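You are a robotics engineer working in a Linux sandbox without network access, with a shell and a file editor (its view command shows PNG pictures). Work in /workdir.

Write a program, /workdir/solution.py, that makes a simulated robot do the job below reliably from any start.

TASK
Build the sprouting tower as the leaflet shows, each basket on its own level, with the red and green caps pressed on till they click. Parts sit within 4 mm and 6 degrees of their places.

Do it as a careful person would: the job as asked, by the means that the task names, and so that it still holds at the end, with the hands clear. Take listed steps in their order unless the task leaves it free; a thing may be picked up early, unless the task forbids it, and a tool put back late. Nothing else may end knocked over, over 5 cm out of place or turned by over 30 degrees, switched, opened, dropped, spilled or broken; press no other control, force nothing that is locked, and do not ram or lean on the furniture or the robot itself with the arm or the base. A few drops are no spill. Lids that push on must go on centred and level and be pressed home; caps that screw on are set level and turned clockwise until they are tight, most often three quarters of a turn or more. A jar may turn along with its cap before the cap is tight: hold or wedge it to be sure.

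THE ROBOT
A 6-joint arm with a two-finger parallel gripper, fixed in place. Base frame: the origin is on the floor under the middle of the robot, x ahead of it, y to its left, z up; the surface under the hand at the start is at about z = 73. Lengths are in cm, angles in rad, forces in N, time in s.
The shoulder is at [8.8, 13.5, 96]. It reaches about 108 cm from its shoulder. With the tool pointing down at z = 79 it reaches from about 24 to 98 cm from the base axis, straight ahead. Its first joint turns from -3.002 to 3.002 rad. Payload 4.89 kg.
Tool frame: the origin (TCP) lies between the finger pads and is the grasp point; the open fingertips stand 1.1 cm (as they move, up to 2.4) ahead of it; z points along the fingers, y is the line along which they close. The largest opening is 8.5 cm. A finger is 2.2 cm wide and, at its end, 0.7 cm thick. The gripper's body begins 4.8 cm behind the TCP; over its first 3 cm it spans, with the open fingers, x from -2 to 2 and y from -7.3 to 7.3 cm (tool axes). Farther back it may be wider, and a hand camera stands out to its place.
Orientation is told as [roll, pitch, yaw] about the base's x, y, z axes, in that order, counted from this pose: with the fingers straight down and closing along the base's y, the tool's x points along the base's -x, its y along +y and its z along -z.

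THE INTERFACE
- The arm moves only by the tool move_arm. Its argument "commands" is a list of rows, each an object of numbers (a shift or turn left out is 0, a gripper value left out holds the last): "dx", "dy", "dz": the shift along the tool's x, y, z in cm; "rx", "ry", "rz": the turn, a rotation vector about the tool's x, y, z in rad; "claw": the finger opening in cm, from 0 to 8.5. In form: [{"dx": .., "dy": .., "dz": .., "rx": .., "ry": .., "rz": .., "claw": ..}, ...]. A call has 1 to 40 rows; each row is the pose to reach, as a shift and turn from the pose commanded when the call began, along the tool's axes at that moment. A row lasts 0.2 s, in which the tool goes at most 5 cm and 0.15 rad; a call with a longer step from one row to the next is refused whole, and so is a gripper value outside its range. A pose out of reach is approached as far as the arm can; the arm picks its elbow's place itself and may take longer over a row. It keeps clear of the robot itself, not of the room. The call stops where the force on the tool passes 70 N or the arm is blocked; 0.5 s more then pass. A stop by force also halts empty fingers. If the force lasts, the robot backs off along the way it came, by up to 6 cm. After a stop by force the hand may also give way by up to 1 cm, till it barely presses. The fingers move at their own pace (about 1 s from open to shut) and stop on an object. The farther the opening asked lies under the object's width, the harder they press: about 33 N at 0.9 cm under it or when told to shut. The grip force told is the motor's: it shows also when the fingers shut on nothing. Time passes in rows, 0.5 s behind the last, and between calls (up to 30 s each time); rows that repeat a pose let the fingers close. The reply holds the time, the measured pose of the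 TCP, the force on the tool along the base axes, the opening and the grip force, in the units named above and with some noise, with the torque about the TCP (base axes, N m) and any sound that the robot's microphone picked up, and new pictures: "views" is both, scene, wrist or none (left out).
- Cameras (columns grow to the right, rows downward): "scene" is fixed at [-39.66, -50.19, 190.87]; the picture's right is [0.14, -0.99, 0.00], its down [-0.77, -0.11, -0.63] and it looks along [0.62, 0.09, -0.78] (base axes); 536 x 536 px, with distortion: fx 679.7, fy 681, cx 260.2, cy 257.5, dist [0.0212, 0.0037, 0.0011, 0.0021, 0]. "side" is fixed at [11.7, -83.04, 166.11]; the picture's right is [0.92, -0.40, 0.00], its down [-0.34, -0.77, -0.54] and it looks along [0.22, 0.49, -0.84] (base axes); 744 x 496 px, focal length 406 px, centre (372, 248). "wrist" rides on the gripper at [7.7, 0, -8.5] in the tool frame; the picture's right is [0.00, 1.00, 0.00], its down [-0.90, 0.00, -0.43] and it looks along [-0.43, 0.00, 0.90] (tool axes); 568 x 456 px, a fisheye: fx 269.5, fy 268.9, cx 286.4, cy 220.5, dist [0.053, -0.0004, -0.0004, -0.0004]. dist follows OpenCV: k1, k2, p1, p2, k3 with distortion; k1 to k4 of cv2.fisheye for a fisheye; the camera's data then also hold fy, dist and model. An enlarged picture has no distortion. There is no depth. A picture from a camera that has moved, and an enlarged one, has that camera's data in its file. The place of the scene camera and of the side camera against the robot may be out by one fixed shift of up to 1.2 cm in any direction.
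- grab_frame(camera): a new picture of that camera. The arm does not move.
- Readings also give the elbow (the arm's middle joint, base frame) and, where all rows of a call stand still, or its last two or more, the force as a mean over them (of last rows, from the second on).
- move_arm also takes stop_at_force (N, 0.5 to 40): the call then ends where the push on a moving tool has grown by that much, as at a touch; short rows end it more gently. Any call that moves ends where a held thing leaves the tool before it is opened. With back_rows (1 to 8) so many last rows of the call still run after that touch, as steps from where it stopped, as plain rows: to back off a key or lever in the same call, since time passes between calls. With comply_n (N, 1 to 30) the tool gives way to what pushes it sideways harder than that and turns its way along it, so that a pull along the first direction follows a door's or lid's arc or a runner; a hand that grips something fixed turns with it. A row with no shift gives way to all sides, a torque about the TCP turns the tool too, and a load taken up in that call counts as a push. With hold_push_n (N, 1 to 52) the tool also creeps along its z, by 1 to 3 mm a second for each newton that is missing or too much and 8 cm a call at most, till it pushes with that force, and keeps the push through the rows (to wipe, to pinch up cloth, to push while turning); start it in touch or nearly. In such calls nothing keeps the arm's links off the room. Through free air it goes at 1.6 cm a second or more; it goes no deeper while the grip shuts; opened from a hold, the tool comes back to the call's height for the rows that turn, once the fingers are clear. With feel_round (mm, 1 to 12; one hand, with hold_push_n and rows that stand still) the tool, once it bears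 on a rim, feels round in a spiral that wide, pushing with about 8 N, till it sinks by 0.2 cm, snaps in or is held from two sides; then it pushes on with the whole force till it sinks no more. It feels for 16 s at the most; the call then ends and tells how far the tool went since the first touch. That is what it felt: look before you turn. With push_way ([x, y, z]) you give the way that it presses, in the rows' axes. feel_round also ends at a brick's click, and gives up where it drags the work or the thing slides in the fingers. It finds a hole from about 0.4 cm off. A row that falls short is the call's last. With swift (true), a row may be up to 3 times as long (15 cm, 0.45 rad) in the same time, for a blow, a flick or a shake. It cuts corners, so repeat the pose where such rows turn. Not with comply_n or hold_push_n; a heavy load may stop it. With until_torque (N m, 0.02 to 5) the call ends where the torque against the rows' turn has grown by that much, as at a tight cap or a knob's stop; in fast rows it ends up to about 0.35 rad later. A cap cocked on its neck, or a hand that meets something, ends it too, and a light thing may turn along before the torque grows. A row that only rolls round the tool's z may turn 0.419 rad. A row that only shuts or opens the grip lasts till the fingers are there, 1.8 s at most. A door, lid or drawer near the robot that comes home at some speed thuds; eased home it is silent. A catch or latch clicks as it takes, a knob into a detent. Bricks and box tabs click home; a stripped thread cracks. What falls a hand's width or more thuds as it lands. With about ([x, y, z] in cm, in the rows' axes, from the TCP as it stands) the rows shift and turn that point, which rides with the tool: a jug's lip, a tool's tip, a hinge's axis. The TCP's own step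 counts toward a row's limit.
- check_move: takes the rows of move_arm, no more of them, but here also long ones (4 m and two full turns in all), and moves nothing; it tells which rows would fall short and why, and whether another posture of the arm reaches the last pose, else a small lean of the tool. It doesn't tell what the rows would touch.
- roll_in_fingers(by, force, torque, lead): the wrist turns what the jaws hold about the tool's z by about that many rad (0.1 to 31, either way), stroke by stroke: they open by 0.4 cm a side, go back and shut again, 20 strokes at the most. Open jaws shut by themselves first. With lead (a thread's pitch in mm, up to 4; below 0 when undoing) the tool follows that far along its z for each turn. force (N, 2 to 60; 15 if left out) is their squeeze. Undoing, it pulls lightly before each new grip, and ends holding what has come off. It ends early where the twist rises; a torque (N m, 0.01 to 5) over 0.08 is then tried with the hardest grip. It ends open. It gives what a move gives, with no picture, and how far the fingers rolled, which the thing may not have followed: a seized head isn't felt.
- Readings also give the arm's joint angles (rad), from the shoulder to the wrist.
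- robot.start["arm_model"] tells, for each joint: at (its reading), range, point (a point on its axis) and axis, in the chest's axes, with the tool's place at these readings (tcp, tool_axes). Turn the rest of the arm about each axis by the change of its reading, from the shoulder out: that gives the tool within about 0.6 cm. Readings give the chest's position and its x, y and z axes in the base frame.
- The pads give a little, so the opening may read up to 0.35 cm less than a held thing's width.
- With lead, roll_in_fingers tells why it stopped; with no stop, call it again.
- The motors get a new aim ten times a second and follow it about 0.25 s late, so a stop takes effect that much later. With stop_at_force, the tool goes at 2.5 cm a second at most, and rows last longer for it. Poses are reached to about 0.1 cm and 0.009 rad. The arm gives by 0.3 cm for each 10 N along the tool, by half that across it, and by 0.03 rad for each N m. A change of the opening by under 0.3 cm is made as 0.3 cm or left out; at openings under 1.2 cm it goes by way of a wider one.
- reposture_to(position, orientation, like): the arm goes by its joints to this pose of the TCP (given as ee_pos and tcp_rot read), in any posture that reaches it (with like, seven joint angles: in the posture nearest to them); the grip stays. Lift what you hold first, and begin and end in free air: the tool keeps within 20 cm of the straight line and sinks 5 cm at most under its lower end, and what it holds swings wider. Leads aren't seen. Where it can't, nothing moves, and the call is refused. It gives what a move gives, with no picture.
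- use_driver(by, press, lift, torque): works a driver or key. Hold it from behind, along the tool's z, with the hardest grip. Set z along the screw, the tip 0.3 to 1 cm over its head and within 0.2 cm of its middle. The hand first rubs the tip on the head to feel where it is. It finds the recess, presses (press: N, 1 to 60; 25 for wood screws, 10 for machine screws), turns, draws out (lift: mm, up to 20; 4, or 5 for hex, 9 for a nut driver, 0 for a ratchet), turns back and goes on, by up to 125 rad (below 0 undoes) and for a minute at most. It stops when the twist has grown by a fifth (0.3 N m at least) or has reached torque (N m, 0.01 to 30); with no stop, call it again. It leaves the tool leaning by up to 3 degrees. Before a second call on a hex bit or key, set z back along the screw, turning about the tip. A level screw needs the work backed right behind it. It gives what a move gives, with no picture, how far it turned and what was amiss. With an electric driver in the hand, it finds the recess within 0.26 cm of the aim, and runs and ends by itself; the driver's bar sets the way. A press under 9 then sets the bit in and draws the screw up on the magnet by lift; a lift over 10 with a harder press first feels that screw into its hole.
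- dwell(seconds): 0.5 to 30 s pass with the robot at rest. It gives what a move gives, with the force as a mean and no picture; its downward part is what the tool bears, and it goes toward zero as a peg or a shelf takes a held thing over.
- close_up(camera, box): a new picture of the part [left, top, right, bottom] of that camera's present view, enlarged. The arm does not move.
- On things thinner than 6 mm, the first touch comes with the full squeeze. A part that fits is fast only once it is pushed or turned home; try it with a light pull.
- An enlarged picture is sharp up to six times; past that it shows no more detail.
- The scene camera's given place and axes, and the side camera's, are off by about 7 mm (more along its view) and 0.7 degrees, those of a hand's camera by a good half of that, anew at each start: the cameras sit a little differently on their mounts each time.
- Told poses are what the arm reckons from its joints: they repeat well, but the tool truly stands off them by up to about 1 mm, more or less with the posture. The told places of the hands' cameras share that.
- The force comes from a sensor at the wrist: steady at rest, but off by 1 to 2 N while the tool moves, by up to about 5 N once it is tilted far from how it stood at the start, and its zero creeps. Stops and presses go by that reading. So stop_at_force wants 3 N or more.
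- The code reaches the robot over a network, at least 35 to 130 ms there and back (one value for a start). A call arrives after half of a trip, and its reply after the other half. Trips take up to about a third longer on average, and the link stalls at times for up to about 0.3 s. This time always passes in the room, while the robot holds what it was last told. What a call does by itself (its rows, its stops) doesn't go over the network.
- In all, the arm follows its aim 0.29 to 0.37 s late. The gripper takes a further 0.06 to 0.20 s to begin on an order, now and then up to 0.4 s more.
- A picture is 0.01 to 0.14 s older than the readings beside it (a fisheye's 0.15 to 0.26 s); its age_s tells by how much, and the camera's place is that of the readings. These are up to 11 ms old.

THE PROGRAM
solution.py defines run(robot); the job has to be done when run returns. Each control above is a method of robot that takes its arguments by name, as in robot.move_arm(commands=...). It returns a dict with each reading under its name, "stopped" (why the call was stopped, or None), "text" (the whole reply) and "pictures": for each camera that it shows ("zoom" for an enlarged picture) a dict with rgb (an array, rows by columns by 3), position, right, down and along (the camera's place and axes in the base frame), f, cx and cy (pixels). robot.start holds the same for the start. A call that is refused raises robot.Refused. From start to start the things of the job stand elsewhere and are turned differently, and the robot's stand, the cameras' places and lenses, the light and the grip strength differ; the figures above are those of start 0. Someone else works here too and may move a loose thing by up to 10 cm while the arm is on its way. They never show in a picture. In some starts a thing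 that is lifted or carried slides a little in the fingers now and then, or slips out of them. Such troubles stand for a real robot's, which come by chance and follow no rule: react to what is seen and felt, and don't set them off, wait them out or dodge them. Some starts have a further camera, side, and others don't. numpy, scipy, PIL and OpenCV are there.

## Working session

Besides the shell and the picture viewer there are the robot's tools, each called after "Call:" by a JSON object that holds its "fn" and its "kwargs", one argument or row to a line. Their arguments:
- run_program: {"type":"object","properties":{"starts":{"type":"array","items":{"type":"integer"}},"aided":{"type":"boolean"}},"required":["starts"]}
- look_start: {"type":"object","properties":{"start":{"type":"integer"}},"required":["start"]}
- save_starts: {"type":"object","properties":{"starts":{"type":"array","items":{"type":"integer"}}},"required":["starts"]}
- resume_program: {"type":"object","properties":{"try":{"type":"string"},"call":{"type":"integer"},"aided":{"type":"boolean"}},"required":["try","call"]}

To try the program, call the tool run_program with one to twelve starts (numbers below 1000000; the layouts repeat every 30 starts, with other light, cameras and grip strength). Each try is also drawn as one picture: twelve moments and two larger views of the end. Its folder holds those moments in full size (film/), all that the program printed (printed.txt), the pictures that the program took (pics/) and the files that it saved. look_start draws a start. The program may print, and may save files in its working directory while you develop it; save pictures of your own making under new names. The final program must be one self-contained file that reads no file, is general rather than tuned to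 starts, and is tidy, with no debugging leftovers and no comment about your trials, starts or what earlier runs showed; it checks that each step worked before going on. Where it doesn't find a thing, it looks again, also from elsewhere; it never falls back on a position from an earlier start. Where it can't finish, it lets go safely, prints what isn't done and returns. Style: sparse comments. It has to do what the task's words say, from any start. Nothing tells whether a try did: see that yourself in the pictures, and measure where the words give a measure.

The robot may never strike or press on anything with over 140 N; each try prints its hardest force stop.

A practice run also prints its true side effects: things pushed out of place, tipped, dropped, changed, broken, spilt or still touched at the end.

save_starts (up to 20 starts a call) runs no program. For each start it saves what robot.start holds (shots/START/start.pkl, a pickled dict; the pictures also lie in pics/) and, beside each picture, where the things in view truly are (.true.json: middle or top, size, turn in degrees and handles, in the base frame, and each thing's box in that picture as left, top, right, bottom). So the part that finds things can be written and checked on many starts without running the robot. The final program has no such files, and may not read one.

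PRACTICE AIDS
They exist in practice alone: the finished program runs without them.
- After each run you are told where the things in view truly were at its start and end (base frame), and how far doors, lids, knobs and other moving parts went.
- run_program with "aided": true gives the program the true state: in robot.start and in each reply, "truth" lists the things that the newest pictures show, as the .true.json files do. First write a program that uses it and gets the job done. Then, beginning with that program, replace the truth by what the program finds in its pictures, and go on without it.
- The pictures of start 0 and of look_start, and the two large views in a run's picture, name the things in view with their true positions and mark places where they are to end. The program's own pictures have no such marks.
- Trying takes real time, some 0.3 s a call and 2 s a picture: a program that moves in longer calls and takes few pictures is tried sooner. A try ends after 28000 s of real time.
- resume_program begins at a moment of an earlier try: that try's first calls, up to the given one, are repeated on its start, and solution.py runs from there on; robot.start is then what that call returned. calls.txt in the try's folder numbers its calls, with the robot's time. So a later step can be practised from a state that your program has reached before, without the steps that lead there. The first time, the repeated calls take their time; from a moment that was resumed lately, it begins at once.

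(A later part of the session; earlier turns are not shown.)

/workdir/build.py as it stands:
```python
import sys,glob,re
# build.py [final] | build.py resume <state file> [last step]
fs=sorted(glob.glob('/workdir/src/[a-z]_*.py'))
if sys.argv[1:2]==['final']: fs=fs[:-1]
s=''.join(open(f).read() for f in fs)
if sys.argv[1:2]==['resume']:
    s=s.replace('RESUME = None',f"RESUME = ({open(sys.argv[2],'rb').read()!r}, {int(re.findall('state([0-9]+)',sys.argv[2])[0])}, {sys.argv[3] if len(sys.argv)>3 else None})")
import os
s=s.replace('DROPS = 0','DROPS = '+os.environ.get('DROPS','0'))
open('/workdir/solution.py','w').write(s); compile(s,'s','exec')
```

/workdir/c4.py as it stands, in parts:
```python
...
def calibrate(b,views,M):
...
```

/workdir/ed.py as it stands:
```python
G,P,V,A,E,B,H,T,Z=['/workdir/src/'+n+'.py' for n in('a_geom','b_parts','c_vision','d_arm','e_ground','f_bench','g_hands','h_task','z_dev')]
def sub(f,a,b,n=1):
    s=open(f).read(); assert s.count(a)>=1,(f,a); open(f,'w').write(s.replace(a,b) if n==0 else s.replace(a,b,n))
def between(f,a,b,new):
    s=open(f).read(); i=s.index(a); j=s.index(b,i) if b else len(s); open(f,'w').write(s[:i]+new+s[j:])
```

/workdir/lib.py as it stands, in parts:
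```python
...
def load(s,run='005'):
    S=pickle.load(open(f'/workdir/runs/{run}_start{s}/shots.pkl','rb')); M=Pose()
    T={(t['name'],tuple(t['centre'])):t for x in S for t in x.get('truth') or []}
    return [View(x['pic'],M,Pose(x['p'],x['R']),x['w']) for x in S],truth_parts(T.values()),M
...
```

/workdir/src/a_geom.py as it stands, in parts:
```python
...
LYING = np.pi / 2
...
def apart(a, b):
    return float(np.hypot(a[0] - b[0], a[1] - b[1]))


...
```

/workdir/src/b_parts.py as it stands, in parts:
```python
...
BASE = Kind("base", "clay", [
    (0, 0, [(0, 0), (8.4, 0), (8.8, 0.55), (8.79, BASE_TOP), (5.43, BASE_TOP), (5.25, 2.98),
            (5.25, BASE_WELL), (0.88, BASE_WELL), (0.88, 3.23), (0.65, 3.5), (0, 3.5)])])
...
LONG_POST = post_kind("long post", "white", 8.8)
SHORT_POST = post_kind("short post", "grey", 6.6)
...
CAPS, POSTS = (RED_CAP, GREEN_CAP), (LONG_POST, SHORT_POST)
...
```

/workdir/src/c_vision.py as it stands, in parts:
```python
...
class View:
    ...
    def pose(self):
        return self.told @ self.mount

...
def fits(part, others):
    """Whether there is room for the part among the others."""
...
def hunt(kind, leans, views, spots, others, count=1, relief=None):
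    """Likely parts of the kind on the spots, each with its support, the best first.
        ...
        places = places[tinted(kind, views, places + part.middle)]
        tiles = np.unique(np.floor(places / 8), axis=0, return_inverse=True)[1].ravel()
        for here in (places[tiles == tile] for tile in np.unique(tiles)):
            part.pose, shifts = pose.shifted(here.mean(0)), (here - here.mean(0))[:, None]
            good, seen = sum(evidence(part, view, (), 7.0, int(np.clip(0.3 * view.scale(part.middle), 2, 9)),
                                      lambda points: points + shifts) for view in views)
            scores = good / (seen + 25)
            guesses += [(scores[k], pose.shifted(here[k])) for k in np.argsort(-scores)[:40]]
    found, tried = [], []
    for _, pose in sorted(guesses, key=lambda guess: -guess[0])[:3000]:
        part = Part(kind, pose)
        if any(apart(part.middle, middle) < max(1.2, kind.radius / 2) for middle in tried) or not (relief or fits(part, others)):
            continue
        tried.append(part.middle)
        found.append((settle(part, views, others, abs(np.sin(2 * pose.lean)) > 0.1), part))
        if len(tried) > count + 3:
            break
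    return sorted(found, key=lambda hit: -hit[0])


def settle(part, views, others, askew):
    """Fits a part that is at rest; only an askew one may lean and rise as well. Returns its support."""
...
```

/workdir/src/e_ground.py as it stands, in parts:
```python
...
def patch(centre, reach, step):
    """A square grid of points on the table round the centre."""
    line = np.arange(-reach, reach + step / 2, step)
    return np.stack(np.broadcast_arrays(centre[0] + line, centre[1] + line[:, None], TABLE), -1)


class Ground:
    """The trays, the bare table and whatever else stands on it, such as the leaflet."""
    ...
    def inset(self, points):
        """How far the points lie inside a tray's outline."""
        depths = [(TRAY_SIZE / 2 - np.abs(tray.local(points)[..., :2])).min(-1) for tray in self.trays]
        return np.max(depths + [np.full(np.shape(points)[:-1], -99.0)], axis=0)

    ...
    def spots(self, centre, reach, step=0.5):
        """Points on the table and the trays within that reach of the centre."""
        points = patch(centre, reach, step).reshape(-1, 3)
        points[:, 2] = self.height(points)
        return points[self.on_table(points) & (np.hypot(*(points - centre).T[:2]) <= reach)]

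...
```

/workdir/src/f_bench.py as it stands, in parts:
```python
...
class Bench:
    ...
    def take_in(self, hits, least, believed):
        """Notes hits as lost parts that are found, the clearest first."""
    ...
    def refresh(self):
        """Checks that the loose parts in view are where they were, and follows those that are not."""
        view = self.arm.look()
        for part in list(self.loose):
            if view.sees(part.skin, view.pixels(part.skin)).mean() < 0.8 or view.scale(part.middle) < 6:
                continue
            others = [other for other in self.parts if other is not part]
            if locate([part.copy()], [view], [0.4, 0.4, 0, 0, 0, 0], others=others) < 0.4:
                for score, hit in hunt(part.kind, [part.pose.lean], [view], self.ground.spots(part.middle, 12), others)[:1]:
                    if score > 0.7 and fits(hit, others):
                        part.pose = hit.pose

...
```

```bash
cd /workdir; cat src/g_hands.py src/h_task.py
```

```text
# ---------------------------------------------------------------- taking and putting down

YAWS = np.arange(24) * np.pi / 12
STANDING = 0.7


class Grip:
    """A pose of the hand with the width between its fingers, and the opening that frees them."""

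    def __init__(self, hand, width, cost=0.0, spare=1.6):
        self.hand, self.width, self.cost, self.opening = hand, width, cost, width + spare


def pinch(point, axes, width, past=0.0):
    """The hand with its fingertips so far past the point."""
    return Pose(point - axes[:, 2] * (fingertip(width) - past), axes)


def upright_grips(part):
    """Grips from over the top of a part that stands on its foot, more or less."""
    kind, pose = part.kind, part.pose
    along = swing(UP, pose.axis)
    if kind is DISH:
        return [Grip(pinch(pose(DISH_WALL * heading(side) + UP * kind.nip), pose.R @ hand_axes(side + flip), kind.width),
                     kind.width, 2 - spare, spare)
                for side in np.pi * np.array([1 / 3, 1, 5 / 3]) for flip in (-LYING, LYING) for spare in (1.6, 1.0)]
    tilts, price = ((0, 0.2, 0.35, 0.5, -0.25), 5) if kind in POSTS else ((0, -0.15, 0.15, -0.3, 0.3), 14)
    return [Grip(pinch(pose(UP * (kind.nip + 1.2)), along @ hand_axes(yaw, tilt), kind.width, 1.2), kind.width, price * abs(tilt))
            for yaw in YAWS for tilt in tilts]


def turning_grips(part):
    """Grips on a part that does not stand on its foot; the tilted ones can turn it a quarter or more."""
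    kind, toward, grips = part.kind, bearing(-part.pose.axis), []
    if kind in CAPS and part.pose.lean > 2.7:
        return [Grip(pinch(part.middle + UP * 0.3, hand_axes(yaw, tilt), kind.width, 0.5), kind.width)
                for yaw in YAWS for tilt in (-0.75, 0.75)]
    for tilt, flip, spare in itertools.product((0, 0.55, 0.7, 0.85, 0.95), (0, 1), (1.6, 0.9)):
        axes = hand_axes(toward + np.pi, -tilt) if flip else hand_axes(toward, tilt)
        if kind.slender:
            places = [0.2 + 1.1 * np.cos(tilt)] if kind in CAPS else kind.nip + np.array([0.3, 1.7, -1.2, -2.2])
            for rank, along in enumerate(places):
                tips = part.pose(UP * along) + UP * (0.25 + 1.1 * np.sin(tilt) - kind.radius)
                grips.append(Grip(pinch(tips, axes, kind.width), kind.width, 2 - spare + rank, spare))
        elif kind is not DISH and tilt:
            grips.append(Grip(pinch(part.pose(UP * (kind.nip + 1.0)), axes, kind.width, 0.5), kind.width, 2 - spare, spare))
    if kind in CAPS:
        grips += [Grip(pinch(part.middle + UP * lift, hand_axes(toward + flip, tilt), kind.height), kind.height,
                       4 - spare + abs(tilt) + 2 * lift, spare)
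                  for flip in (-LYING, LYING) for tilt in (0, -0.3, 0.3) for lift in (-0.6, -0.2, 0.15) for spare in (1.6, 0.9)]
    return grips


def resting_grips(held, width, spots, lean):
    """Poses of the hand that put the held part down on the spots, with about that lean."""
    tilts = np.array(sorted(np.linspace(-1.1, 1.1, 111), key=abs))
    misses = np.array([abs((Pose(R=hand_axes(0, tilt)) @ held.pose).lean - lean) for tilt in tilts])
    grips = []
    for allowed in (0.03, 0.13) if held.kind in CAPS else (0.03,) if held.kind in POSTS else (0.05, 0.45):
        for tilt, yaw in itertools.product(tilts[misses < allowed][:1], YAWS[::2]):
            axes = hand_axes(yaw, tilt)
            part = Part(held.kind, Pose(R=axes) @ held.pose)
            foot = np.r_[part.middle[:2], part.lowest[2]]
            grips += [Grip(Pose(spot - foot, axes), width, 8 * allowed + 0.3 * k, 1.0) for k, spot in enumerate(spots)]
    return grips


def first(options, trouble):
    for option in options:
        return option
    raise Trouble(trouble)


class Handler(Bench):
    def __init__(self, robot):
        super().__init__(robot)
        self.failures, self.held_width = [], 0.0

    def effort(self, hand, opening, columns):
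        """How awkward a pose of the hand is; infinite if it cannot be had."""
        first_joint, _, _, _, roll, spin = posture(hand)
        reach = stretch(hand)
        if abs(spin) > 2.85 or roll < -0.75 or first_joint < -2.05 or reach < 18 or stretch(hand.raised(14)) > 80.3:
            return np.inf
        balls = body_balls(hand, opening)
        room = clearance(balls, columns)
        if room < 0.1 or (balls[:, 2] - balls[:, 3] < self.ground.height(balls[:, :3])).any():
            return np.inf
        return (1.5 * max(2.0 - room, 0) ** 2 + 0.12 * spin ** 2 + 0.1 * max(34 - reach, 0)
                + 25 * max(FIRST_JOINT_END - first_joint, 0)
                + 0.15 * hand.angle_to(self.arm.hand) + sum(2.0 for tried in self.failures if tried.near(hand, 2, 0.5)))

    def ranked(self, grips, skip=None):
        """The grips that can be had, the handiest first."""
        columns = self.columns(skip)
        costs = [grip.cost + self.effort(grip.hand, grip.opening, columns) for grip in grips]
        for index in np.argsort(costs)[:24]:
            if np.isfinite(costs[index]) and self.arm.reaches(grips[index].hand):
                yield grips[index]

    def inspect(self, part, views):
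        if self.study(part, views) < 0.55:
            self.loose.remove(part)
            self.lose(part)
            raise Trouble(f"the {part.kind.name} is not where it was")

    def just_above(self, hand, opening, part):
        hand = hand.raised(2)
        return hand.raised(headroom(body_balls(hand, opening), part.columns(), 2.0, 1.5))

    def pick(self, part, choose, views=()):
        """Takes hold of the part with the grip that choose() gives, after a close look from just above."""
        grip, name = choose(), part.kind.name
        for _ in range(4):
            above, before = self.just_above(grip.hand, grip.opening, part), part.middle
            self.arm.grip(grip.opening)
            self.failures.append(grip.hand)
            self.travel(above)
            self.failures.pop()
            self.refresh()
            if apart(before, part.middle) < 1:
                self.inspect(part, [*views, self.arm.zoom(part.skin)])
            grip, views = choose(), ()
            if apart(grip.hand.p, above.p) < 0.9 and above.angle_to(grip.hand) < 0.3:
                break
        else:
            raise Trouble(f"the {name} does not hold still")
        if abs(grip.opening - self.arm.width) > 0.3:
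            self.arm.grip(grip.opening)
        self.failures.append(grip.hand)
        self.arm.glide(grip.hand.raised(above.p[2] - grip.hand.p[2]))
        if self.arm.feel(grip.hand, 5, 0.8) and self.arm.hand.p[2] > grip.hand.p[2] + 0.35:
            raise Trouble(f"the fingers met something over the {name}")
        self.arm.grip(grip.width - 0.9)
        if not max(grip.width - 0.45, 0.15) < self.arm.width < grip.width + 0.35:
            self.arm.grip(grip.opening)
            raise Trouble(f"the fingers missed the {name}")
        self.failures.pop()
        self.loose.remove(part)
        self.held, self.held_width = Part(part.kind, self.arm.measured.inverse() @ part.pose), self.arm.width
        self.arm.glide(self.arm.hand.raised(3))

    def check_hold(self, view):
        """Finds how the part sits in the fingers, where it may have slid; tells whether it was seen."""
        spin = 0.03 if self.held.kind.folds else 0
        spread, give = np.array([[0.5, 0.1, 0.8, 0.01, 0.16, spin], [0.04, 0.05, 0.12, 0.003, 0.02, spin / 3]])
        for wider, tries in ((1, 4), (2.5, 12)):
            part = self.in_hand()
            if locate([part], [view], spread * wider, self.arm.measured.R, self.tower, tries, give * wider) > 0.55:
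                self.held.pose = self.arm.measured.inverse() @ part.pose
                return True
        return False

    def let_go(self):
        part = self.in_hand()
        self.arm.grip(self.held_width + 1.0)
        self.held = None
        self.arm.glide(self.just_above(self.arm.hand, self.arm.width, part), step=2.0)
        return part

    def clear_spots(self, part):
        """Places on the trays with much room for the part, the best first."""
        spots = self.ground.spots(self.tower[0].pose.p, self.ground.REACH, 2.0)
        spots = spots[self.ground.inset(spots) > part.kind.radius + 3]
        columns = np.vstack([other.columns() for other in self.parts + self.pins if other is not part])
        room = (np.hypot(*(spots[:, None] - columns[:, :3]).T[:2]) - columns[:, 3:4]).min(0) - part.kind.radius
        merit = (np.minimum(room, 8) - 0.15 * np.abs(np.hypot(*(spots - SHOULDER).T[:2]) - 60)
                 - 0.12 * np.hypot(*(spots - part.middle).T[:2]))
        chosen = []
        for index in np.argsort(-merit):
            if room[index] > 2.5 and len(chosen) < 5 and all(apart(spots[index], other) > 7 for other in chosen):
                chosen.append(spots[index])
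        return chosen

    def rests_for(self, held, width, spots, leans, skip=None):
        columns = self.columns(skip)
        for lean in leans:
            yield from self.ranked([grip for grip in resting_grips(held, width, spots, lean)
                                    if clearance(specks(grip.hand(held.skin)), columns) > 1.2], skip)

    def put_down(self, leans=(0, LYING)):
        """Puts the held part on a clear spot, on its foot if the grip allows."""
        spots, name = self.clear_spots(self.in_hand()), self.held.kind.name
        for look in (True, False):
            hand = first(self.rests_for(self.held, self.held_width, spots, leans), f"no room for the {name}").hand
            self.travel(hand.raised(3))
            if look:
                before = self.held.pose
                self.check_hold(self.arm.zoom(self.in_hand().skin))
                if before.near(self.held.pose, 0.4, 0.05):
                    break
        self.arm.feel(hand.raised(-0.3), 4, 1.1)
        part = self.let_go()
        if part.pose.lean < STANDING:
            part.pose = upright(*part.middle[:2], self.ground.height(part.middle), part.pose.yaw)
        self.loose.append(part)
        return part

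    def turn_up(self, part):
        """Gets a part a step nearer to standing: on to its foot, or else on to a spot with more room."""
        views = [self.peer(part, 16 + part.kind.height / 2)]
        self.inspect(part, views)
        if part.pose.lean < STANDING:
            return part
        spots = self.clear_spots(part)

        def choose():
            return first((grip for lean in (0, LYING) for grip in self.ranked(turning_grips(part), part)
                          if any(self.rests_for(Part(part.kind, grip.hand.inverse() @ part.pose), grip.width, spots, [lean], part))),
                         f"the {part.kind.name} cannot be taken")

        self.pick(part, choose, views)
        return self.put_down()

    def fetch(self, kind):
        """Takes a part of this kind upright."""
        self.search(kind)
        part = first(sorted((part for part in self.loose if part.kind is kind),
                            key=lambda part: (apart(part.middle, self.tower[0].pose.p) > 14, part.pose.lean > STANDING,
                                              apart(part.middle, SHOULDER))), f"no {kind.name} is found")
        for _ in range(4):
            if part.pose.lean > STANDING:
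                part = self.turn_up(part)

        def choose():
            grips = upright_grips(part) if part.pose.lean < STANDING else []
            return first(self.ranked(grips, part), f"the {kind.name} cannot be taken")

        self.pick(part, choose)


# ---------------------------------------------------------------- the job

def leaflet_steps():
    """Each part in its turn, with its seat over the base and how far it slides on to it."""
    steps, level = [(GREEN_BASKET, UP * BASE_WELL, 2.1)], BASE_TOP
    for post, basket in ((LONG_POST, PURPLE_BASKET), (SHORT_POST, YELLOW_BASKET)):
        steps += [(post, corner + UP * level, 1.5) for corner in CORNERS]
        level += post.height - PEG
        floor = UP * (level + DISH_FLOOR)
        steps += [(DISH, UP * level, PEG), (RED_CAP, floor, 1.5), (basket, floor, 2.4)]
        level += EAR_TOP
    return steps + [(DOME, floor, 5.6)] + [(GREEN_CAP, corner + UP * level, 1.4) for corner in CORNERS]


class Builder(Handler):
    def __init__(self, robot):
        super().__init__(robot)
        self.steps = leaflet_steps()

    def frame(self, seat):
        """The rigid parts of the tower near the level of a seat."""
        return [part for part in self.tower if part.kind in (BASE, PIN, DISH, *POSTS) and part.skin[:, 2].max() > seat.p[2] - 9]

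    def seat_grip(self, offset):
        base, kind = self.tower[0].pose, self.held.kind
        grips = []
        for yaw in np.arange(3) * 2 * np.pi / 3 if kind.folds else YAWS:
            hand = base @ upright(*offset, yaw) @ self.held.pose.inverse()
            grips.append(Grip(hand, self.held_width, 0.15 * max(9 - apart(hand(self.arm.eye.p), base.p), 0), 1.0))
        return first(self.ranked(grips), f"the hand has no room at the seat of the {kind.name}")

    def line_up(self, offset, depth):
        """Brings the held part over its seat, and returns that seat as seen from there."""
        kind, checked = self.held.kind, False
        for _ in range(4):
            hand, before = self.seat_grip(offset).hand, self.held.pose
            seat = hand @ before
            away = 0 if kind.slender else 3 * unit((seat.p - hand(self.arm.eye.p)) * (1, 1, 0))
            self.travel(hand.shifted(UP * (depth + (2.6 if kind.slender else 2.0)) + away))
            part, frame = self.in_hand(), self.frame(seat)
            near = np.vstack([member.skin for member in frame])
            near = near[(near[:, 2] > seat.p[2] - 1.2) & (np.hypot(*(near - seat.p).T[:2]) < (6 if kind is RED_CAP else kind.radius + 5))]
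            view = self.arm.zoom(np.vstack([part.skin, near]))
            if not self.check_hold(view):
                raise Trouble(f"the {kind.name} is not seen in the hand")
            if not before.near(self.held.pose, 1.0, 0.08):
                continue
            part, copies = self.in_hand(), [member.copy() for member in frame]
            others = [part] + [other for other in self.tower if other not in frame]
            locate(copies, [view], [0.3, 0.3, 0, 0, 0, 0.02], others=others)
            pins = [member for member in copies if member.kind is PIN and apart(member.pose.p, seat.p) < 1 and kind is LONG_POST]
            if support(pins or copies, [view], copies + others) < (0.25 if checked else 0.5):
                self.find_tower()
                checked = True
                continue
            moved = copies[0].pose @ frame[0].pose.inverse()
            self.tower, seat = [Part(member.kind, moved @ member.pose) for member in self.tower], moved @ seat
            return seat if kind.folds else Pose(seat.p, swing(part.pose.axis, UP) @ part.pose.R)
        raise Trouble(f"the {kind.name} could not be lined up with its seat")

    def sits(self, part, view):
        """Whether the view shows the part at that place."""
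        seen = part.copy()
        score = locate([seen], [view], [0.3, 0.3, 0.3, 0.05, 0.05, 0.05 if part.kind.folds else 0], others=self.tower)
        return score > 0.45 and np.linalg.norm(seen.skin - part.skin, axis=1).max() < 0.55

    def place(self, offset, depth):
        kind = self.held.kind
        seat = self.line_up(offset, depth)
        hand = seat @ self.held.pose.inverse()
        self.arm.glide(hand.raised(depth + 2.0), hand.raised(depth + 0.6), step=1.5)
        self.arm.clicked = False
        self.arm.feel(hand.raised(-0.8 if kind in CAPS else -0.5), 10 if kind in CAPS else 5, depth + 1.4)
        if self.arm.measured.p[2] > hand.p[2] + 0.7 and any(apart(tried.p, hand.p) < 3 for tried in self.failures):
            self.arm.push(8, feel_round=3)
        part = Part(kind, seat)
        if self.arm.measured.p[2] > hand.p[2] + 0.7 or not (kind.slender or self.sits(part, self.arm.zoom(part.skin))):
            self.failures.append(hand)
            self.arm.glide(self.arm.hand.raised(hand.p[2] + depth + 2.0 - self.arm.hand.p[2]), step=1.0)
            raise Trouble(f"the {kind.name} did not go on to its seat")
        self.let_go()
        if not self.sits(part, self.arm.zoom(part.skin)):
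            self.lose(part)
            raise Trouble(f"the {kind.name} did not stay on its seat")

    def press(self, cap):
        """Presses a cap home with the shut fingertips."""
        top = cap.pose(UP * cap.kind.height)
        hand = first(self.ranked([Grip(pinch(top, hand_axes(yaw), 0), 0, spare=0) for yaw in YAWS], cap),
                     "the cap cannot be pressed").hand
        self.arm.grip(0)
        self.travel(hand.raised(1.5))
        self.arm.feel(hand.raised(-0.4), 5, 1.2)
        for force in (22, 36, 52):
            if not self.arm.clicked:
                self.arm.push(force)
        self.arm.glide(self.arm.hand.raised(5), step=1.5)
        if not self.arm.clicked:
            raise Trouble(f"the {cap.kind.name} did not click")

    def recover(self):
        """Notes a part that has left the fingers, and gets the hand free."""
        self.arm.follow(spaced([self.arm.hand, self.arm.hand.raised(2)], 1.0))
        if self.held and self.arm.width < self.held_width - 0.22:
            self.lose(self.in_hand())
            self.held = None

    def fell_home(self, part):
        """Whether a part that was lost over its seat has come to sit on it."""
        if part.kind not in self.lost or self.lost_at is None or apart(self.lost_at, part.middle) > 4:
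            return False
        self.tower.append(part)
        view = self.peer(part, 19)
        self.tower.pop()
        if self.sits(part, view):
            self.lost.remove(part.kind)
            return True
        return False

    def attempt(self, kind, offset, depth, setbacks):
        self.arm.clicked = False
        if self.held and (setbacks % 3 == 0 or self.in_hand().pose.lean > STANDING):
            self.put_down((LYING, 0) if kind in CAPS and setbacks > 3 else (0, LYING))
        if setbacks % 4 == 3:
            self.find_tower()
        if not self.fell_home(Part(kind, self.tower[0].pose @ upright(*offset))):
            if not self.held:
                self.fetch(kind)
            self.place(offset, depth)

    def step(self, kind, offset, depth):
        self.failures = []
        self.persist(lambda setbacks: self.attempt(kind, offset, depth, setbacks), 12)
        self.tower.append(Part(kind, self.tower[0].pose @ upright(*offset)))
        if kind in CAPS and not self.arm.clicked:
            self.persist(lambda _: self.press(self.tower[-1]), 3)

    def persist(self, action, tries):
        """Repeats the action, telling it the number of setbacks, until it works."""
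        for setbacks in range(tries):
            try:
                return action(setbacks)
            except Trouble:
                self.recover()
                if setbacks == tries - 1:
                    raise

    def build(self):
        self.persist(lambda _: self.survey(), 3)
        while self.steps:
            self.step(*self.steps[0])
            self.steps.pop(0)

    def withdraw(self):
        """Puts down what the hand holds and raises it clear of the work."""
        if self.held:
            try:
                self.persist(lambda _: self.held and self.put_down(), 2)
            except Trouble:
                self.arm.feel(self.arm.hand.raised(TABLE - self.arm.hand.p[2]), 4, 1.0)
                self.arm.grip(self.held_width + 1.0)
        self.arm.follow(spaced([self.arm.hand, self.arm.hand.raised(12)], 2.0))


def run(robot):
    builder = Builder(robot)
    try:
        builder.build()
    except (Trouble, robot.Refused) as trouble:
        print(f"Stopped: {trouble}. Not done: {', '.join(kind.name for kind, _, _ in builder.steps)}.")
    builder.withdraw()
```

```bash
cd /workdir; cat src/z_dev.py; ls runs; nproc; free -g
```

```text
# ================================================================ development only
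import pickle, time, os, traceback
np.set_printoptions(precision=2, suppress=True, linewidth=200)
DEV = dict(n=0, b=None, views=[], k=0, t=time.time())
def log(*a):
    with open('log.txt', 'a') as f: print(f"[{DEV['n']}]", *a, file=f)
def shout(*a): log(*a); print(f"[{DEV['n']}]", *a)
class Spy:
    def __init__(s, robot): s.r = robot; s.start = robot.start; s.Refused = robot.Refused
    def __getattr__(s, name):
        f = getattr(s.r, name)
        def call(**kw):
            r = f(**kw); DEV['n'] += 1
            if r.get('truth'): DEV['truth'] = r['truth']
            if name == 'check_move':
                if 'every row' not in r['text']: log('check', r['text'][:130])
            elif name not in ('grab_frame', 'close_up'):
                extra = [l for l in r['text'].split('\n') if l.split(':')[0] not in ('joints allow a turn about the tool\'s z of','time','ee_pos','tcp_rot','force','wrist_torque','width','finger_force','joint angles','elbow','chest position','chest axes','mean force','truth')]
                rows = kw.get('commands', [{}])
                if extra or r['stopped'] or len(kw) > 2 or 'claw' in rows[0]:
                    log(name[:4], {k: v for k, v in kw.items() if k not in ('commands', 'views')} or rows[0].get('claw', ''), 't', r['time'], np.array(r['ee_pos']), 'F', r['force'], 'w', r['width'], r['finger_force'], ' | '.join(extra).replace('the force on the tool changed by as much as was asked; the commanded pose now lies on the row\'s line, as far along as the tool got', 'touch')[:260])
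            return r
        return call
_view = Arm.view
def view(s, pic):
    v = _view(s, pic); v.call = DEV['n']; v.drawn = []; v.rgb = pic['rgb']; flush(); DEV['views'].append(v)
    with open('views.pkl', 'ab') as f: pickle.dump((v.call, s.measured.p, s.measured.R, s.width, s.mount.p, s.mount.R), f)
    return v
Arm.view = view
def flush():
    for v in DEV['views']:
        if v.drawn:
            im = (255 * (v.rgb[..., ::-1] / 255.) ** .75).astype(np.uint8).copy()
            for px, o in v.drawn:
                for (a, b), oo in zip(px, o): cv2.circle(im, (int(round(a)), int(round(b))), 1, (0, 0, 255) if oo else (255, 128, 0), -1)
            cv2.putText(im, str(v.call), (4, 18), 0, .6, (0, 255, 255), 2); cv2.imwrite(f'o{v.call:04d}.jpg', im)
    DEV['views'].clear()
_locate = locate
def locate(group, views, spread, axes=np.eye(3), others=(), tries=2, give=None):
    import sys
    who = sys._getframe(1).f_code.co_name; who = sys._getframe(2).f_code.co_name if who == 'settle' else who; p0 = group[0].pose
    sc = _locate(group, views, spread, axes, others, tries, give)
    if who not in ('hunt', 'refresh', 'calibrate'):
        log(' fit', who, group[0].kind.name, len(group), f'{sc:.2f}', group[0].pose.p, 'd', (group[0].pose.p - p0.p) @ axes, (turn_of(group[0].pose.R @ p0.R.T) @ axes * 57.3).round(1), 'view', views[-1].call)
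        for v in views[-1:]:
            for p in group:
                pts, n, o = visible_edges(p, v, [*group, *others], 9.); px = v.pixels(pts); k = v.sees(pts, px); v.drawn.append((px[k], o[k]))
    elif who == 'refresh' and sc < .5: log(' refresh', group[0].kind.name, f'{sc:.2f}', p0.p)
    return sc
def trace(cls, name, after=None):
    f = getattr(cls, name)
    def g(s, *a, **k):
        try: r = f(s, *a, **k)
        except Trouble as e:
            if not hasattr(e, 'seen'): e.seen = 1; 'dev drop' in str(e) or shout('TROUBLE in', name, str(e)[:90])
            raise
        if after: after(s, r, *a)
        return r
    setattr(cls, name, g)
def dump(s):
    P = lambda L: [(p.kind.name, p.pose.p, p.pose.R) for p in L]
    return dict(pins=P(s.pins), loose=P(s.loose), tower=P(s.tower), lost=[k.name for k in s.lost], mount=(s.arm.mount.p, s.arm.mount.R), trays=[(t.p, t.R) for t in s.ground.trays], top=np.packbits(s.ground.top), cols=s.ground.columns, c=s.ground.cells[230, 230], eye=(s.arm.eye.p, s.arm.eye.R))
def restore(s, d):
    K = {k.name: k for k in [*KIT, BASE, PIN]}; P = lambda L: [Part(K[n], Pose(p, R)) for n, p, R in L]
    s.loose, s.tower, s.lost = P(d['loose']), P(d['tower']), [K[n] for n in d['lost']]
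    s.pins = P(d.get('pins', []))
    s.arm.mount.p, s.arm.mount.R = d['mount']; g = s.ground = Ground.__new__(Ground); s.arm.eye = Pose(*d['eye'])
    g.cells = patch(d['c'], g.REACH, g.STEP); n = len(g.cells); g.top = np.unpackbits(d['top'])[:n * n].reshape(n, n) > 0
    g.trays = [Pose(*t) for t in d['trays']]; s.scenery = g.columns = d['cols']
def save(s, *a):
    DEV['done'] = len(s.tower) - 4
    pickle.dump(dump(s), open(f"state{DEV['n']:04d}.pkl", 'wb')); log('=== state saved; tower', len(s.tower) - 4, s.tower[-1].kind.name, 'real', round(time.time() - DEV['t']), 'sim', s.arm.reply['time'])
def surveyed(s, *a):
    if s.lost: shout('not found', [k.name for k in s.lost])
    for p in s.loose: log('  ', p.kind.name, p.middle, round(bearing(p.pose.axis), 2) if p.pose.lean > 1 else '')
    log('mount', s.arm.mount.p, turn_of(s.arm.mount.R) * 100, 'base', s.tower[0].pose.p, round(s.tower[0].pose.yaw, 3), 'lost', [k.name for k in s.lost]); save(s)
trace(Builder, 'survey', surveyed); trace(Builder, 'step', save)
trace(Builder, 'pick', lambda s, g, *a: log('picked', a[0].kind.name, 'posture', posture(s.arm.hand), 'stretch', round(stretch(s.arm.hand))))
for _n in ('place', 'turn_up', 'travel', 'inspect', 'fetch', 'put_down', 'line_up', 'press'): trace(Builder, _n)
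trace(Builder, 'find_tower', lambda s, r: shout('found tower', s.tower[0].pose.p, round(s.tower[0].pose.yaw, 3)))
trace(Builder, 'lose', lambda s, r, p: shout('lost', p.kind.name, p.middle))
trace(Builder, 'line_up', lambda s, r, *a: log('seat', r.p, 'hand z', round((r @ s.held.pose.inverse()).p[2], 2)))
_take = Bench.take_in
def take_in(s, hits, least, believed):
    n = len(s.loose); log(' hits', [(p.kind.name[:7], round(float(sc), 2), p.middle.round(1).tolist(), round(p.pose.lean, 1)) for sc, p in hits[:4]]); _take(s, hits, least, believed)
    if least == .5 and s.loose[n:]: shout('took in', [(p.kind.name, p.middle.round(1).tolist(), round(p.pose.lean, 1)) for p in s.loose[n:]])
Bench.take_in = take_in
_refresh = Bench.refresh
def refresh(s):
    old = [p.middle for p in s.loose]; _refresh(s)
    for p, m in zip(s.loose, old):
        if apart(p.middle, m) > 0.01: shout('moved', p.kind.name, m, p.middle)
Bench.refresh = refresh
NAMES = {'dish': 'sprouting dish', 'green basket': 'wheatgrass basket', 'purple basket': 'red cabbage basket', 'yellow basket': 'wheat grain basket', 'dome': 'clear dome', 'red cap': 'siphon cap', 'green cap': 'post cap'}
def true_of(kind, near):
    L = [t for t in DEV.get('truth', []) if t['name'] == NAMES.get(kind.name, kind.name)]
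    return min(L, key=lambda t: np.linalg.norm(t['centre'] - near)) if L else None
_hold = Handler.check_hold
def check_hold(s, view):
    a = s.in_hand(); r = _hold(s, view); b = s.in_hand(); t = true_of(a.kind, a.middle)
    if t and np.linalg.norm(t['centre'] - a.middle) < 4:
        c = np.array(t['centre']) - (1.4 * heading(np.radians(t['yaw'] + 90)) if a.kind is DISH else 0)
        log(' TRUE hold', a.kind.name, 'slid', (c - a.middle) @ view.hand.R, 'left', (c - b.middle) @ view.hand.R, 'tilt', t['tilt'], 'est', round(np.degrees(b.pose.lean)))
    return r
Handler.check_hold = check_hold
_two = Bench.two_views
def two_views(s, c):
    r = _two(s, c)
    for k in set(s.lost): log(' TRUE lost', k.name, [(t['centre'], t['tilt']) for t in DEV.get('truth', []) if t['name'] == NAMES.get(k.name, k.name)])
    return r
Bench.two_views = two_views
DROPS = 0
_glide = Arm.glide
def glide(s, *path, step=4.0):
    import sys
    b = sys._getframe(1).f_locals.get('self'); rng = DEV.setdefault('rng', np.random.default_rng(int(s.first_view.image.sum()) % 9973))
    if DROPS and sys._getframe(1).f_code.co_name == 'travel' and b.held and DEV.get('dropped') != len(b.tower) and rng.random() < DROPS * (1 if b.held.kind.slender else 2.5):
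        poses = spaced([s.hand, *path], step); k = rng.integers(1, len(poses) + 1); poses = (poses + poses[-1:] * 3)[:k + 2]
        if len(poses) > 30: s.follow(poses[:-20]); poses = poses[-20:]
        rows = s.rows(poses); w = b.held_width; DEV['dropped'] = len(b.tower)
        for r in rows[-3:]: r['claw'] = w + 1.2
        s.note(s.robot.move_arm(commands=rows, views='none')); s.hand = s.measured; s.adrift = True
        s.follow([s.hand] * 3); s.grip(w - .9); shout('DEV DROP', b.held.kind.name, f'{k}', b.in_hand().middle)
        raise Trouble('dev drop')
    return _glide(s, *path, step=step)
Arm.glide = glide
RESUME = None
_run = run
def run(robot):
    spy = Spy(robot)
    if RESUME:
        src = pickle.loads(RESUME[0]); DEV['n'] = RESUME[1]
        spy.start = dict(robot.start, pictures=robot.grab_frame(camera='wrist')['pictures']); DEV['n'] += 1
        Builder.survey = lambda s: restore(s, src)
        _steps = leaflet_steps(); globals()['leaflet_steps'] = lambda: _steps[len(src['tower']) - 4:RESUME[2]]
    try: _run(spy)
    except Exception: print(traceback.format_exc()[-500:]); log(traceback.format_exc())
    flush(); print('real', round(time.time() - DEV['t']), 'steps done', DEV.get('done'))
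002_start0
003_start0
004_start0
005_start0
005_start1
005_start10
005_start12
005_start13
005_start16
005_start17
005_start18
005_start2
005_start3
005_start4
005_start7
006_start0
007_start0
008_start0
008_start1
009_start0
010_start1
010_start2
010_start3
010_start4
011_start4
011_start5
011_start6
011_start7
2
               total        used        free      shared  buff/cache   available
Mem:               3           0           3           0           0           3
Swap:              0           0           0
```

```bash
cd /workdir; cat > c5.py <<'EOF'
from c4 import *
s=int(sys.argv[1])
V,T,M=load(s)
sc,b=hunt(BASE,[0],V[:1],patch(V[0].pose.p,70,.8).reshape(-1,3),[])[0]
b=hunt(BASE,[0],V[1:2],patch(b.pose.p,12,.6).reshape(-1,3),[])[0][1]
G,res,ps=calibrate(b,[V[1],V[2],V[4]]+V[6:9],M)
g=Ground(V[:6],b); sp=g.spots(b.pose.p,62); sp=sp[g.inset(sp)>-10]
for k in (LONG_POST,SHORT_POST):
    for sc,p in hunt(k,[0],V[:6],sp,G,3):
        q=min(T,key=lambda q:apart(q.middle,p.middle))
        print(k.name,round(sc,2),p.pose.p,q.kind.name,q.pose.p-p.pose.p)
EOF
timeout 550 python c5.py 0 & timeout 550 python c5.py 1; wait
```

```text
long post 0.94 [ 58.12 -13.64  73.53] long post [-0.02  0.04 -0.03]
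long post 0.9 [54.13 -9.85 73.52] long post [ 0.07  0.05 -0.02]
long post 0.89 [57.91 -5.86 73.53] long post [-0.01  0.06 -0.03]
long post 0.56 [ 88.97 -11.1   73.51] short post [-0.17  0.1  -0.01]
long post 0.53 [84.82 -7.28 73.5 ] short post [ 0.08  0.08 -0.  ]
long post 0.52 [ 85.   -15.05  73.5 ] short post [0.1  0.05 0.  ]
long post 0.48 [63.56 -1.61 73.51] dish [ 6.21  1.76 -0.01]
short post 0.82 [84.86 -7.27 73.53] short post [ 0.04  0.07 -0.03]
short post 0.81 [ 58.13 -13.66  73.52] long post [-0.03  0.06 -0.02]
short post 0.81 [ 85.06 -15.06  73.53] short post [ 0.04  0.06 -0.03]
short post 0.77 [ 88.95 -11.04  73.52] short post [-0.15  0.04 -0.02]
short post 0.73 [54.14 -9.85 73.51] long post [ 0.06  0.05 -0.01]
short post 0.68 [57.92 -5.87 73.51] long post [-0.02  0.07 -0.01]
short post 0.59 [63.11 -1.49 73.51] long post [-5.21 -4.31 -0.01]
long post 0.9 [56.06 -3.48 73.53] long post [ 0.04 -0.02 -0.03]
long post 0.86 [52.04  0.25 73.54] long post [-0.04  0.05 -0.04]
long post 0.86 [52.04  0.25 73.54] long post [-0.04  0.05 -0.04]
long post 0.8 [55.78  4.28 73.54] long post [ 0.02  0.02 -0.04]
long post 0.57 [60.51  8.64 73.5 ] long post [-4.71 -4.34 -0.  ]
long post 0.56 [82.7   3.14 73.51] short post [ 0.    0.06 -0.01]
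long post 0.31 [ 11.76 -43.04  73.5 ] dome [-0.16 -0.06  0.  ]
short post 0.8 [83.   -4.64 73.52] short post [ 0.    0.04 -0.02]
short post 0.76 [56.06 -3.49 73.51] long post [ 0.04 -0.01 -0.01]
short post 0.72 [86.91 -0.52 73.51] short post [-0.21  0.02 -0.01]
short post 0.7 [82.74  3.12 73.51] short post [-0.04  0.08 -0.01]
short post 0.64 [52.03  0.24 73.52] long post [-0.03  0.06 -0.02]
short post 0.63 [55.77  4.6  73.51] long post [ 0.03 -0.3  -0.01]
short post 0.59 [60.61  8.57 73.49] long post [-4.81 -4.27  0.01]
```

View /workdir/start0/pics/000_side.png

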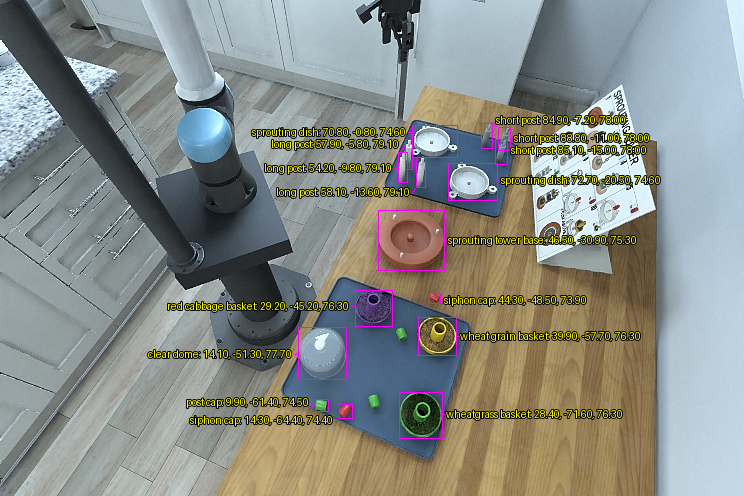

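```bash
cd /workdir; python - <<'EOF'
from ed import *
sub(V,'''        found.append((settle(part, views, others, abs(np.sin(2 * pose.lean)) > 0.1), part))
''','''        score = settle(part, views, others, abs(np.sin(2 * pose.lean)) > 0.1)
        if fits(part, rivals):
            found.append((score, part))
''')
sub(V,'''        if any(apart(part.middle, middle) < max(1.2, kind.radius / 2) for middle in tried) or not (relief or fits(part, others)):
''','''        if any(apart(part.middle, middle) < max(1.2, kind.radius / 2) for middle in tried) or not fits(part, rivals):
''')
sub(V,'''    found, tried = [], []
''','''    found, tried = [], []
    rivals = [other for other in others if not relief or (other.kind.slender and kind.slender)]
''')
sub(B,'''                    if score > 0.7 and fits(hit, others):''','''                    if score > 0.7:''')
EOF
(timeout 570 python c4.py 0 > tmp/c40.txt 2>&1 &) ; timeout 570 python c4.py 1 > tmp/c41.txt 2>&1; sleep 3; cat tmp/c40.txt tmp/c41.txt
```

```text
0 0.05  green:0.96 purple:0.97 yellow:0.97 dish:0.92,0.90 dome:0.94 red cap:0.90,0.89 green cap:0.92,0.90,0.77 long:0.94,0.91,0.89 short:0.82,0.81,0.77 [ 0.3  1.9  0.8 24.3]
3 0.09  green:0.97 purple:0.96 yellow:0.97 dish:0.93,0.93 dome:0.97 red cap:0.93,0.81 green cap:0.92,0.88,0.87 long:0.95,0.90,0.90 short:0.68,0.61,0.60 [ 0.3  1.7  0.8 22.9]
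7 0.07  green:0.98 purple:0.95 yellow:0.98 dish:0.93,0.91 dome:0.95 red cap:0.94,0.94 green cap:0.92,0.90,0.89 long:0.91,0.86,0.81 short:0.74,0.71,0.66 [ 0.1  1.7  0.8 24. ]
13 0.09  green:0.98 purple:0.93 yellow:0.98 dish:0.94(0.3),0.93 dome:0.94 red cap:0.93,0.93 green cap:0.90,0.88,0.88 long:0.89,0.83,0.77 short:0.79,0.69,0.65(0.5) [ 0.2  1.7  0.8 24.3]
17 0.08  green:0.97 purple: MISS yellow:0.98 dish:0.94,0.93 dome: MISS red cap:0.90,0.89 green cap:0.91,0.89,0.85 long:0.88,0.88,0.87 short:0.77,0.75,0.72 [ 0.3  1.7  1.  26.1]
2 0.1  green:0.97 purple:0.92 yellow:0.97 dish:0.92,0.91 dome:0.89 red cap:0.90 MISS green cap:0.91,0.91,0.77 long:0.88,0.89,0.86 short:0.75,0.71,0.67 [ 0.3  1.7  1.  24. ]
1 0.08  green:0.98 purple:0.93 yellow:0.99 dish:0.95,0.92 dome:0.93 red cap:0.93,0.93 green cap:0.92,0.92,0.89 long:0.90,0.86,0.82 short:0.80,0.72,0.70 [ 0.3  1.9  0.9 27.9]
4 0.19  green:0.96 purple:0.94 yellow:0.97 dish:0.93(0.3),0.91(0.3) dome:0.44? red cap:0.92,0.90 green cap:0.90,0.87,0.69 long:0.90,0.88,0.89 short:0.71,0.71,0.68 [ 0.3  1.8  0.9 25.5]
10 0.13  green:0.97 purple:0.95 yellow:0.98 dish:0.91,0.92 dome:0.80 red cap:0.94,0.93(0.3) green cap:0.91,0.89,0.89 long:0.93,0.89,0.85 short:0.74,0.66,0.63 [ 0.3  1.7  1.  25.3]
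16 0.06  green:0.98 purple:0.90 yellow:0.98 dish:0.97,0.93 dome:0.96 red cap:0.93,0.92 green cap:0.88,0.88,0.75 long:0.87,0.72,0.68 short:0.14?,0.83,0.82 [ 0.2  2.   1.1 26.8]
18 0.09  green:0.98 purple:0.95 yellow:0.98 dish:0.93,0.92 dome:0.95 red cap:0.88,0.87 green cap:0.93,0.93,0.81 long:0.89,0.82,0.83 short:0.77,0.74,0.71 [ 0.3  1.8  1.  24.5]
12 0.09  green:0.98 purple:0.92(0.3) yellow:0.98 dish:0.93,0.92 dome:0.95 red cap:0.89,0.77 green cap:0.91,0.91,0.91 long:0.83,0.77,0.75 short:0.71,0.70,0.65 [ 0.3  1.8  0.8 24.3]
```

```bash
cd /workdir; timeout 550 python c5.py 16
```

```text
long post 0.87 [ 61.49 -20.48  73.52] long post [ 0.01 -0.02 -0.02]
long post 0.72 [ 57.28 -16.92  73.5 ] long post [ 0.02 -0.08 -0.  ]
long post 0.6 [ 87.63 -12.33  73.5 ] short post [ 0.07 -0.07 -0.  ]
long post 0.56 [ 88.36 -20.09  73.5 ] short post [ 0.14 -0.01  0.  ]
long post 0.54 [73.67  0.87 73.5 ] dish [-1.54 -6.87 -0.  ]
long post 0.49 [ 68.8  -27.58  73.5 ] dish [ 6.63  2.08 -0.  ]
long post 0.43 [ 70.63 -23.8   73.49] dish [ 4.8  -1.7   0.01]
short post 0.83 [ 57.66 -15.16  73.5 ] long post [-0.36 -1.84 -0.  ]
short post 0.83 [ 87.65 -12.33  73.53] short post [ 0.05 -0.07 -0.03]
short post 0.82 [ 88.41 -20.08  73.52] short post [ 0.09 -0.02 -0.02]
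short post 0.74 [ 61.48 -20.49  73.51] long post [ 0.02 -0.01 -0.01]
short post 0.74 [ 91.87 -15.83  73.51] short post [ 0.13 -0.07 -0.01]
short post 0.6 [ 71.55 -22.52  73.51] dish [ 3.88 -2.98 -0.01]
short post 0.55 [ 69.12 -27.96  73.5 ] dish [6.3  2.46 0.  ]
```

```bash
cd /workdir; python - <<'EOF'
from ed import *
between(B,'''        for least, believed in ((0.8''','''        for kind in dict.fromkeys(self.lost):
            self.search''','''        for skipped, least, believed in ((POSTS, 0.8, lambda part: True), ((), 0.4, self.confirms)):
            hits = [hit for kind in dict.fromkeys(self.lost) if kind not in skipped
                    for hit in hunt(kind, [LYING * (kind in CAPS)], views, spots, self.parts, self.lost.count(kind))]
            self.take_in(hits, least, believed)
''')
EOF
DROPS=0.2 python build.py
```

```text
(no output)
```

Call:
{"fn": "run_program", "kwargs": {
  "starts": [8,9],
  "aided": true
}}

```text
start 8: the program ran to its end; ended at 1033 s after 614 calls; force stops 0; side effects: none; picture: runs/012_start8/film.png
truly, at the start (base frame, cm): sprouting tower base middle [56.4, -28.9, 75.3], turned 95.0 degrees; wheatgrass basket middle [34.5, -69.1, 76.3], turned 44.0 degrees; long post middle [66.1, -4.2, 79.1], turned -134.0 degrees; long post middle [70.0, -8.0, 79.1], turned -134.0 degrees; long post middle [69.9, -0.3, 79.1], turned -134.0 degrees; sprouting dish middle [82.7, 4.7, 74.6], turned -134.0 degrees; red cabbage basket middle [33.4, -38.8, 76.3], turned 145.0 degrees; short post middle [100.7, -5.6, 78.0], turned -134.0 degrees; short post middle [96.8, -1.8, 78.0], turned -134.0 degrees; short post middle [96.9, -9.6, 78.0], turned -134.0 degrees; sprouting dish middle [84.5, -15.0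, 74.6], turned -134.0 degrees; wheat grain basket middle [48.8, -55.4, 76.3], turned -133.0 degrees; clear dome middle [21.5, -54.5, 77.7], turned -133.0 degrees; siphon cap middle [36.5, -46.2, 74.4], turned -170.0 degrees; siphon cap middle [27.8, -47.4, 74.4], turned 68.0 degrees; post cap middle [28.6, -58.8, 74.5], turned -120.0 degrees
truly, at the end (base frame, cm): sprouting tower base middle [56.4, -28.9, 75.3], turned 95.0 degrees; wheatgrass basket middle [56.4, -28.8, 77.2], turned 49.0 degrees; long post middle [59.4, -22.5, 81.8], turned -144.0 degrees; long post middle [60.4, -34.7, 81.8], turned -87.0 degrees; long post middle [49.4, -29.6, 81.8], turned -143.0 degrees; sprouting dish middle [57.2, -30.0, 86.1], turned -145.0 degrees; red cabbage basket middle [56.4, -28.8, 88.2], turned 115.0 degrees; short post middle [60.5, -34.7, 90.5], turned -129.0 degrees; short post middle [59.4, -22.5, 90.5], turned -158.0 degrees; short post middle [49.3, -29.6, 90.5], turned -144.0 degrees; sprouting dish middle [57.2, -30.0, 93.7], turned -145.0 degrees; wheat grain basket middle [56.4, -28.9, 95.8], turned -128.0 degrees; clear dome middle [56.4, -29.0, 97.2], turned -128.0 degrees; siphon cap middle [56.4, -28.9, 94.2], turned -177.0 degrees; post cap middle [49.3, -29.6, 94.8], turned -67.0 degrees; post cap middle [60.5, -34.7, 94.8], turned -52.0 degrees
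[104] DEV DROP long post 10 [ 53.81 -36.66  92.97]
[105] lost long post [ 53.86 -36.65  94.99]
[111] took in [('long post', [54.9, -36.3, 81.8], 0.0)]
[128] found tower [ 56.34 -28.97  73.  ] 1.139
[150] DEV DROP dish 3 [78.41 -3.73 82.13]
[151] lost dish [78.39 -3.71 84.06]
[157] took in [('dish', [80.8, 2.5, 74.6], 0.0)]
[212] DEV DROP red cap 18 [ 56.27 -28.92  90.67]
[213] lost red cap [ 56.28 -28.92  92.61]
[221] took in [('red cap', [56.0, -30.9, 86.6], 0.0)]
[260] DEV DROP purple basket 8 [ 51.03 -34.95  92.99]
[261] lost purple basket [ 51.06 -34.98  94.97]
[267] took in [('purple basket', [45.8, -36.9, 75.8], 0.0)]
[345] lost dish [ 83.73 -14.13  74.6 ]
[345] TROUBLE in inspect the dish is not where it was
[352] took in [('dish', [88.6, -7.4, 74.6], 0.0)]
[407] DEV DROP red cap 4 [ 44.27 -40.76  89.76]
[408] lost red cap [ 44.25 -40.78  91.74]
[414] took in [('red cap', [41.6, -42.5, 74.7], 0.0)]
real 1384 steps done 17

start 9: the program ran to its end; ended at 739 s after 511 calls; force stops 0; side effects: none; picture: runs/012_start9/film.png
truly, at the start (base frame, cm): sprouting tower base middle [42.8, -34.7, 75.3], turned -17.0 degrees; wheatgrass basket middle [22.1, -74.8, 76.3], turned 95.0 degrees; long post middle [50.6, -13.3, 79.1], turned -136.0 degrees; long post middle [54.5, -17.3, 79.1], turned -136.0 degrees; long post middle [54.5, -9.5, 79.1], turned -136.0 degrees; sprouting dish middle [67.6, -4.9, 74.6], turned -136.0 degrees; red cabbage basket middle [22.6, -46.7, 76.3], turned -135.0 degrees; short post middle [85.2, -15.8, 78.0], turned -136.0 degrees; short post middle [81.4, -11.9, 78.0], turned -136.0 degrees; short post middle [81.3, -19.7, 78.0], turned -136.0 degrees; sprouting dish middle [68.7, -24.7, 74.6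], turned -136.0 degrees; wheat grain basket middle [36.6, -65.3, 76.3], turned -20.0 degrees; clear dome middle [12.2, -56.0, 77.7], turned -99.0 degrees; siphon cap middle [31.7, -58.8, 74.4], turned 123.0 degrees; siphon cap middle [40.1, -57.1, 74.4], turned -157.0 degrees; post cap middle [18.0, -64.2, 74.5], turned 33.0 degrees
truly, at the end (base frame, cm): sprouting tower base middle [42.8, -34.7, 75.3], turned -17.0 degrees; wheatgrass basket middle [42.8, -34.7, 77.2], turned 108.0 degrees; long post middle [44.8, -27.9, 81.8], turned -123.0 degrees; long post middle [47.7, -39.9, 81.8], turned 163.0 degrees; long post middle [35.9, -36.4, 81.8], turned -138.0 degrees; sprouting dish middle [43.7, -35.7, 86.1], turned -137.0 degrees; red cabbage basket middle [42.8, -34.8, 88.2], turned 162.0 degrees; short post middle [35.9, -36.4, 90.5], turned -152.0 degrees; short post middle [69.1, -25.1, 74.8], turned 138.0 degrees; short post middle [44.8, -28.0, 90.5], turned 118.0 degrees; sprouting dish middle [68.7, -24.7, 74.6], turned -136.0 degrees; wheat grain basket middle [36.6, -65.3, 76.3], turned -20.0 degrees; clear dome middle [12.2, -56.0, 77.7], turned -99.0 degrees; siphon cap middle [29.3, -65.7, 74.4], turned 122.0 degrees; siphon cap middle [42.8, -34.8, 86.6], turned 134.0 degrees; post cap middle [18.0, -64.2, 74.5], turned 33.0 degrees
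[122] DEV DROP dish 5 [ 60.92 -17.42  85.73]
[123] lost dish [ 60.9  -17.4   87.66]
[129] took in [('dish', [64.6, -11.0, 75.0], 0.1)]
[214] DEV DROP red cap 5 [ 26.7  -71.78  77.71]
[215] lost red cap [ 26.73 -71.79  79.77]
[221] took in [('red cap', [29.3, -65.7, 74.4], 1.6)]
[373] DEV DROP purple basket 7 [ 36.84 -41.41  92.95]
[374] lost purple basket [ 36.8  -41.42  94.93]
[380] took in [('purple basket', [32.4, -43.6, 76.4], 0.1)]
[413] DEV DROP short post 8 [ 64.33 -23.83  89.34]
[414] lost short post [ 64.32 -23.82  91.32]
[420] took in [('short post', [69.2, -25.1, 74.9], 1.6)]
[464] TROUBLE in pick the short post cannot be taken
[467] TROUBLE in pick the short post cannot be taken
[470] TROUBLE in pick the short post cannot be taken
[475] found tower [ 42.81 -34.75  73.  ] 1.277
[477] TROUBLE in pick the short post cannot be taken
[480] TROUBLE in pick the short post cannot be taken
[483] TROUBLE in pick the short post cannot be taken
[486] TROUBLE in pick the short post cannot be taken
[491] found tower [ 42.81 -34.74  73.  ] 1.277
[493] TROUBLE in pick the short post cannot be taken
[496] TROUBLE in pick the short post cannot be taken
[499] TROUBLE in pick the short post cannot be taken
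[502] TROUBLE in pick the short post cannot be taken
[507] found tower [ 42.83 -34.75  73.  ] 1.277
[509] TROUBLE in pick the short post cannot be taken
Stopped: the short post cannot be taken. Not done: short post, dish, red cap, yellow basket, dome, green cap, green cap, green cap.
real 849 steps done 9
```

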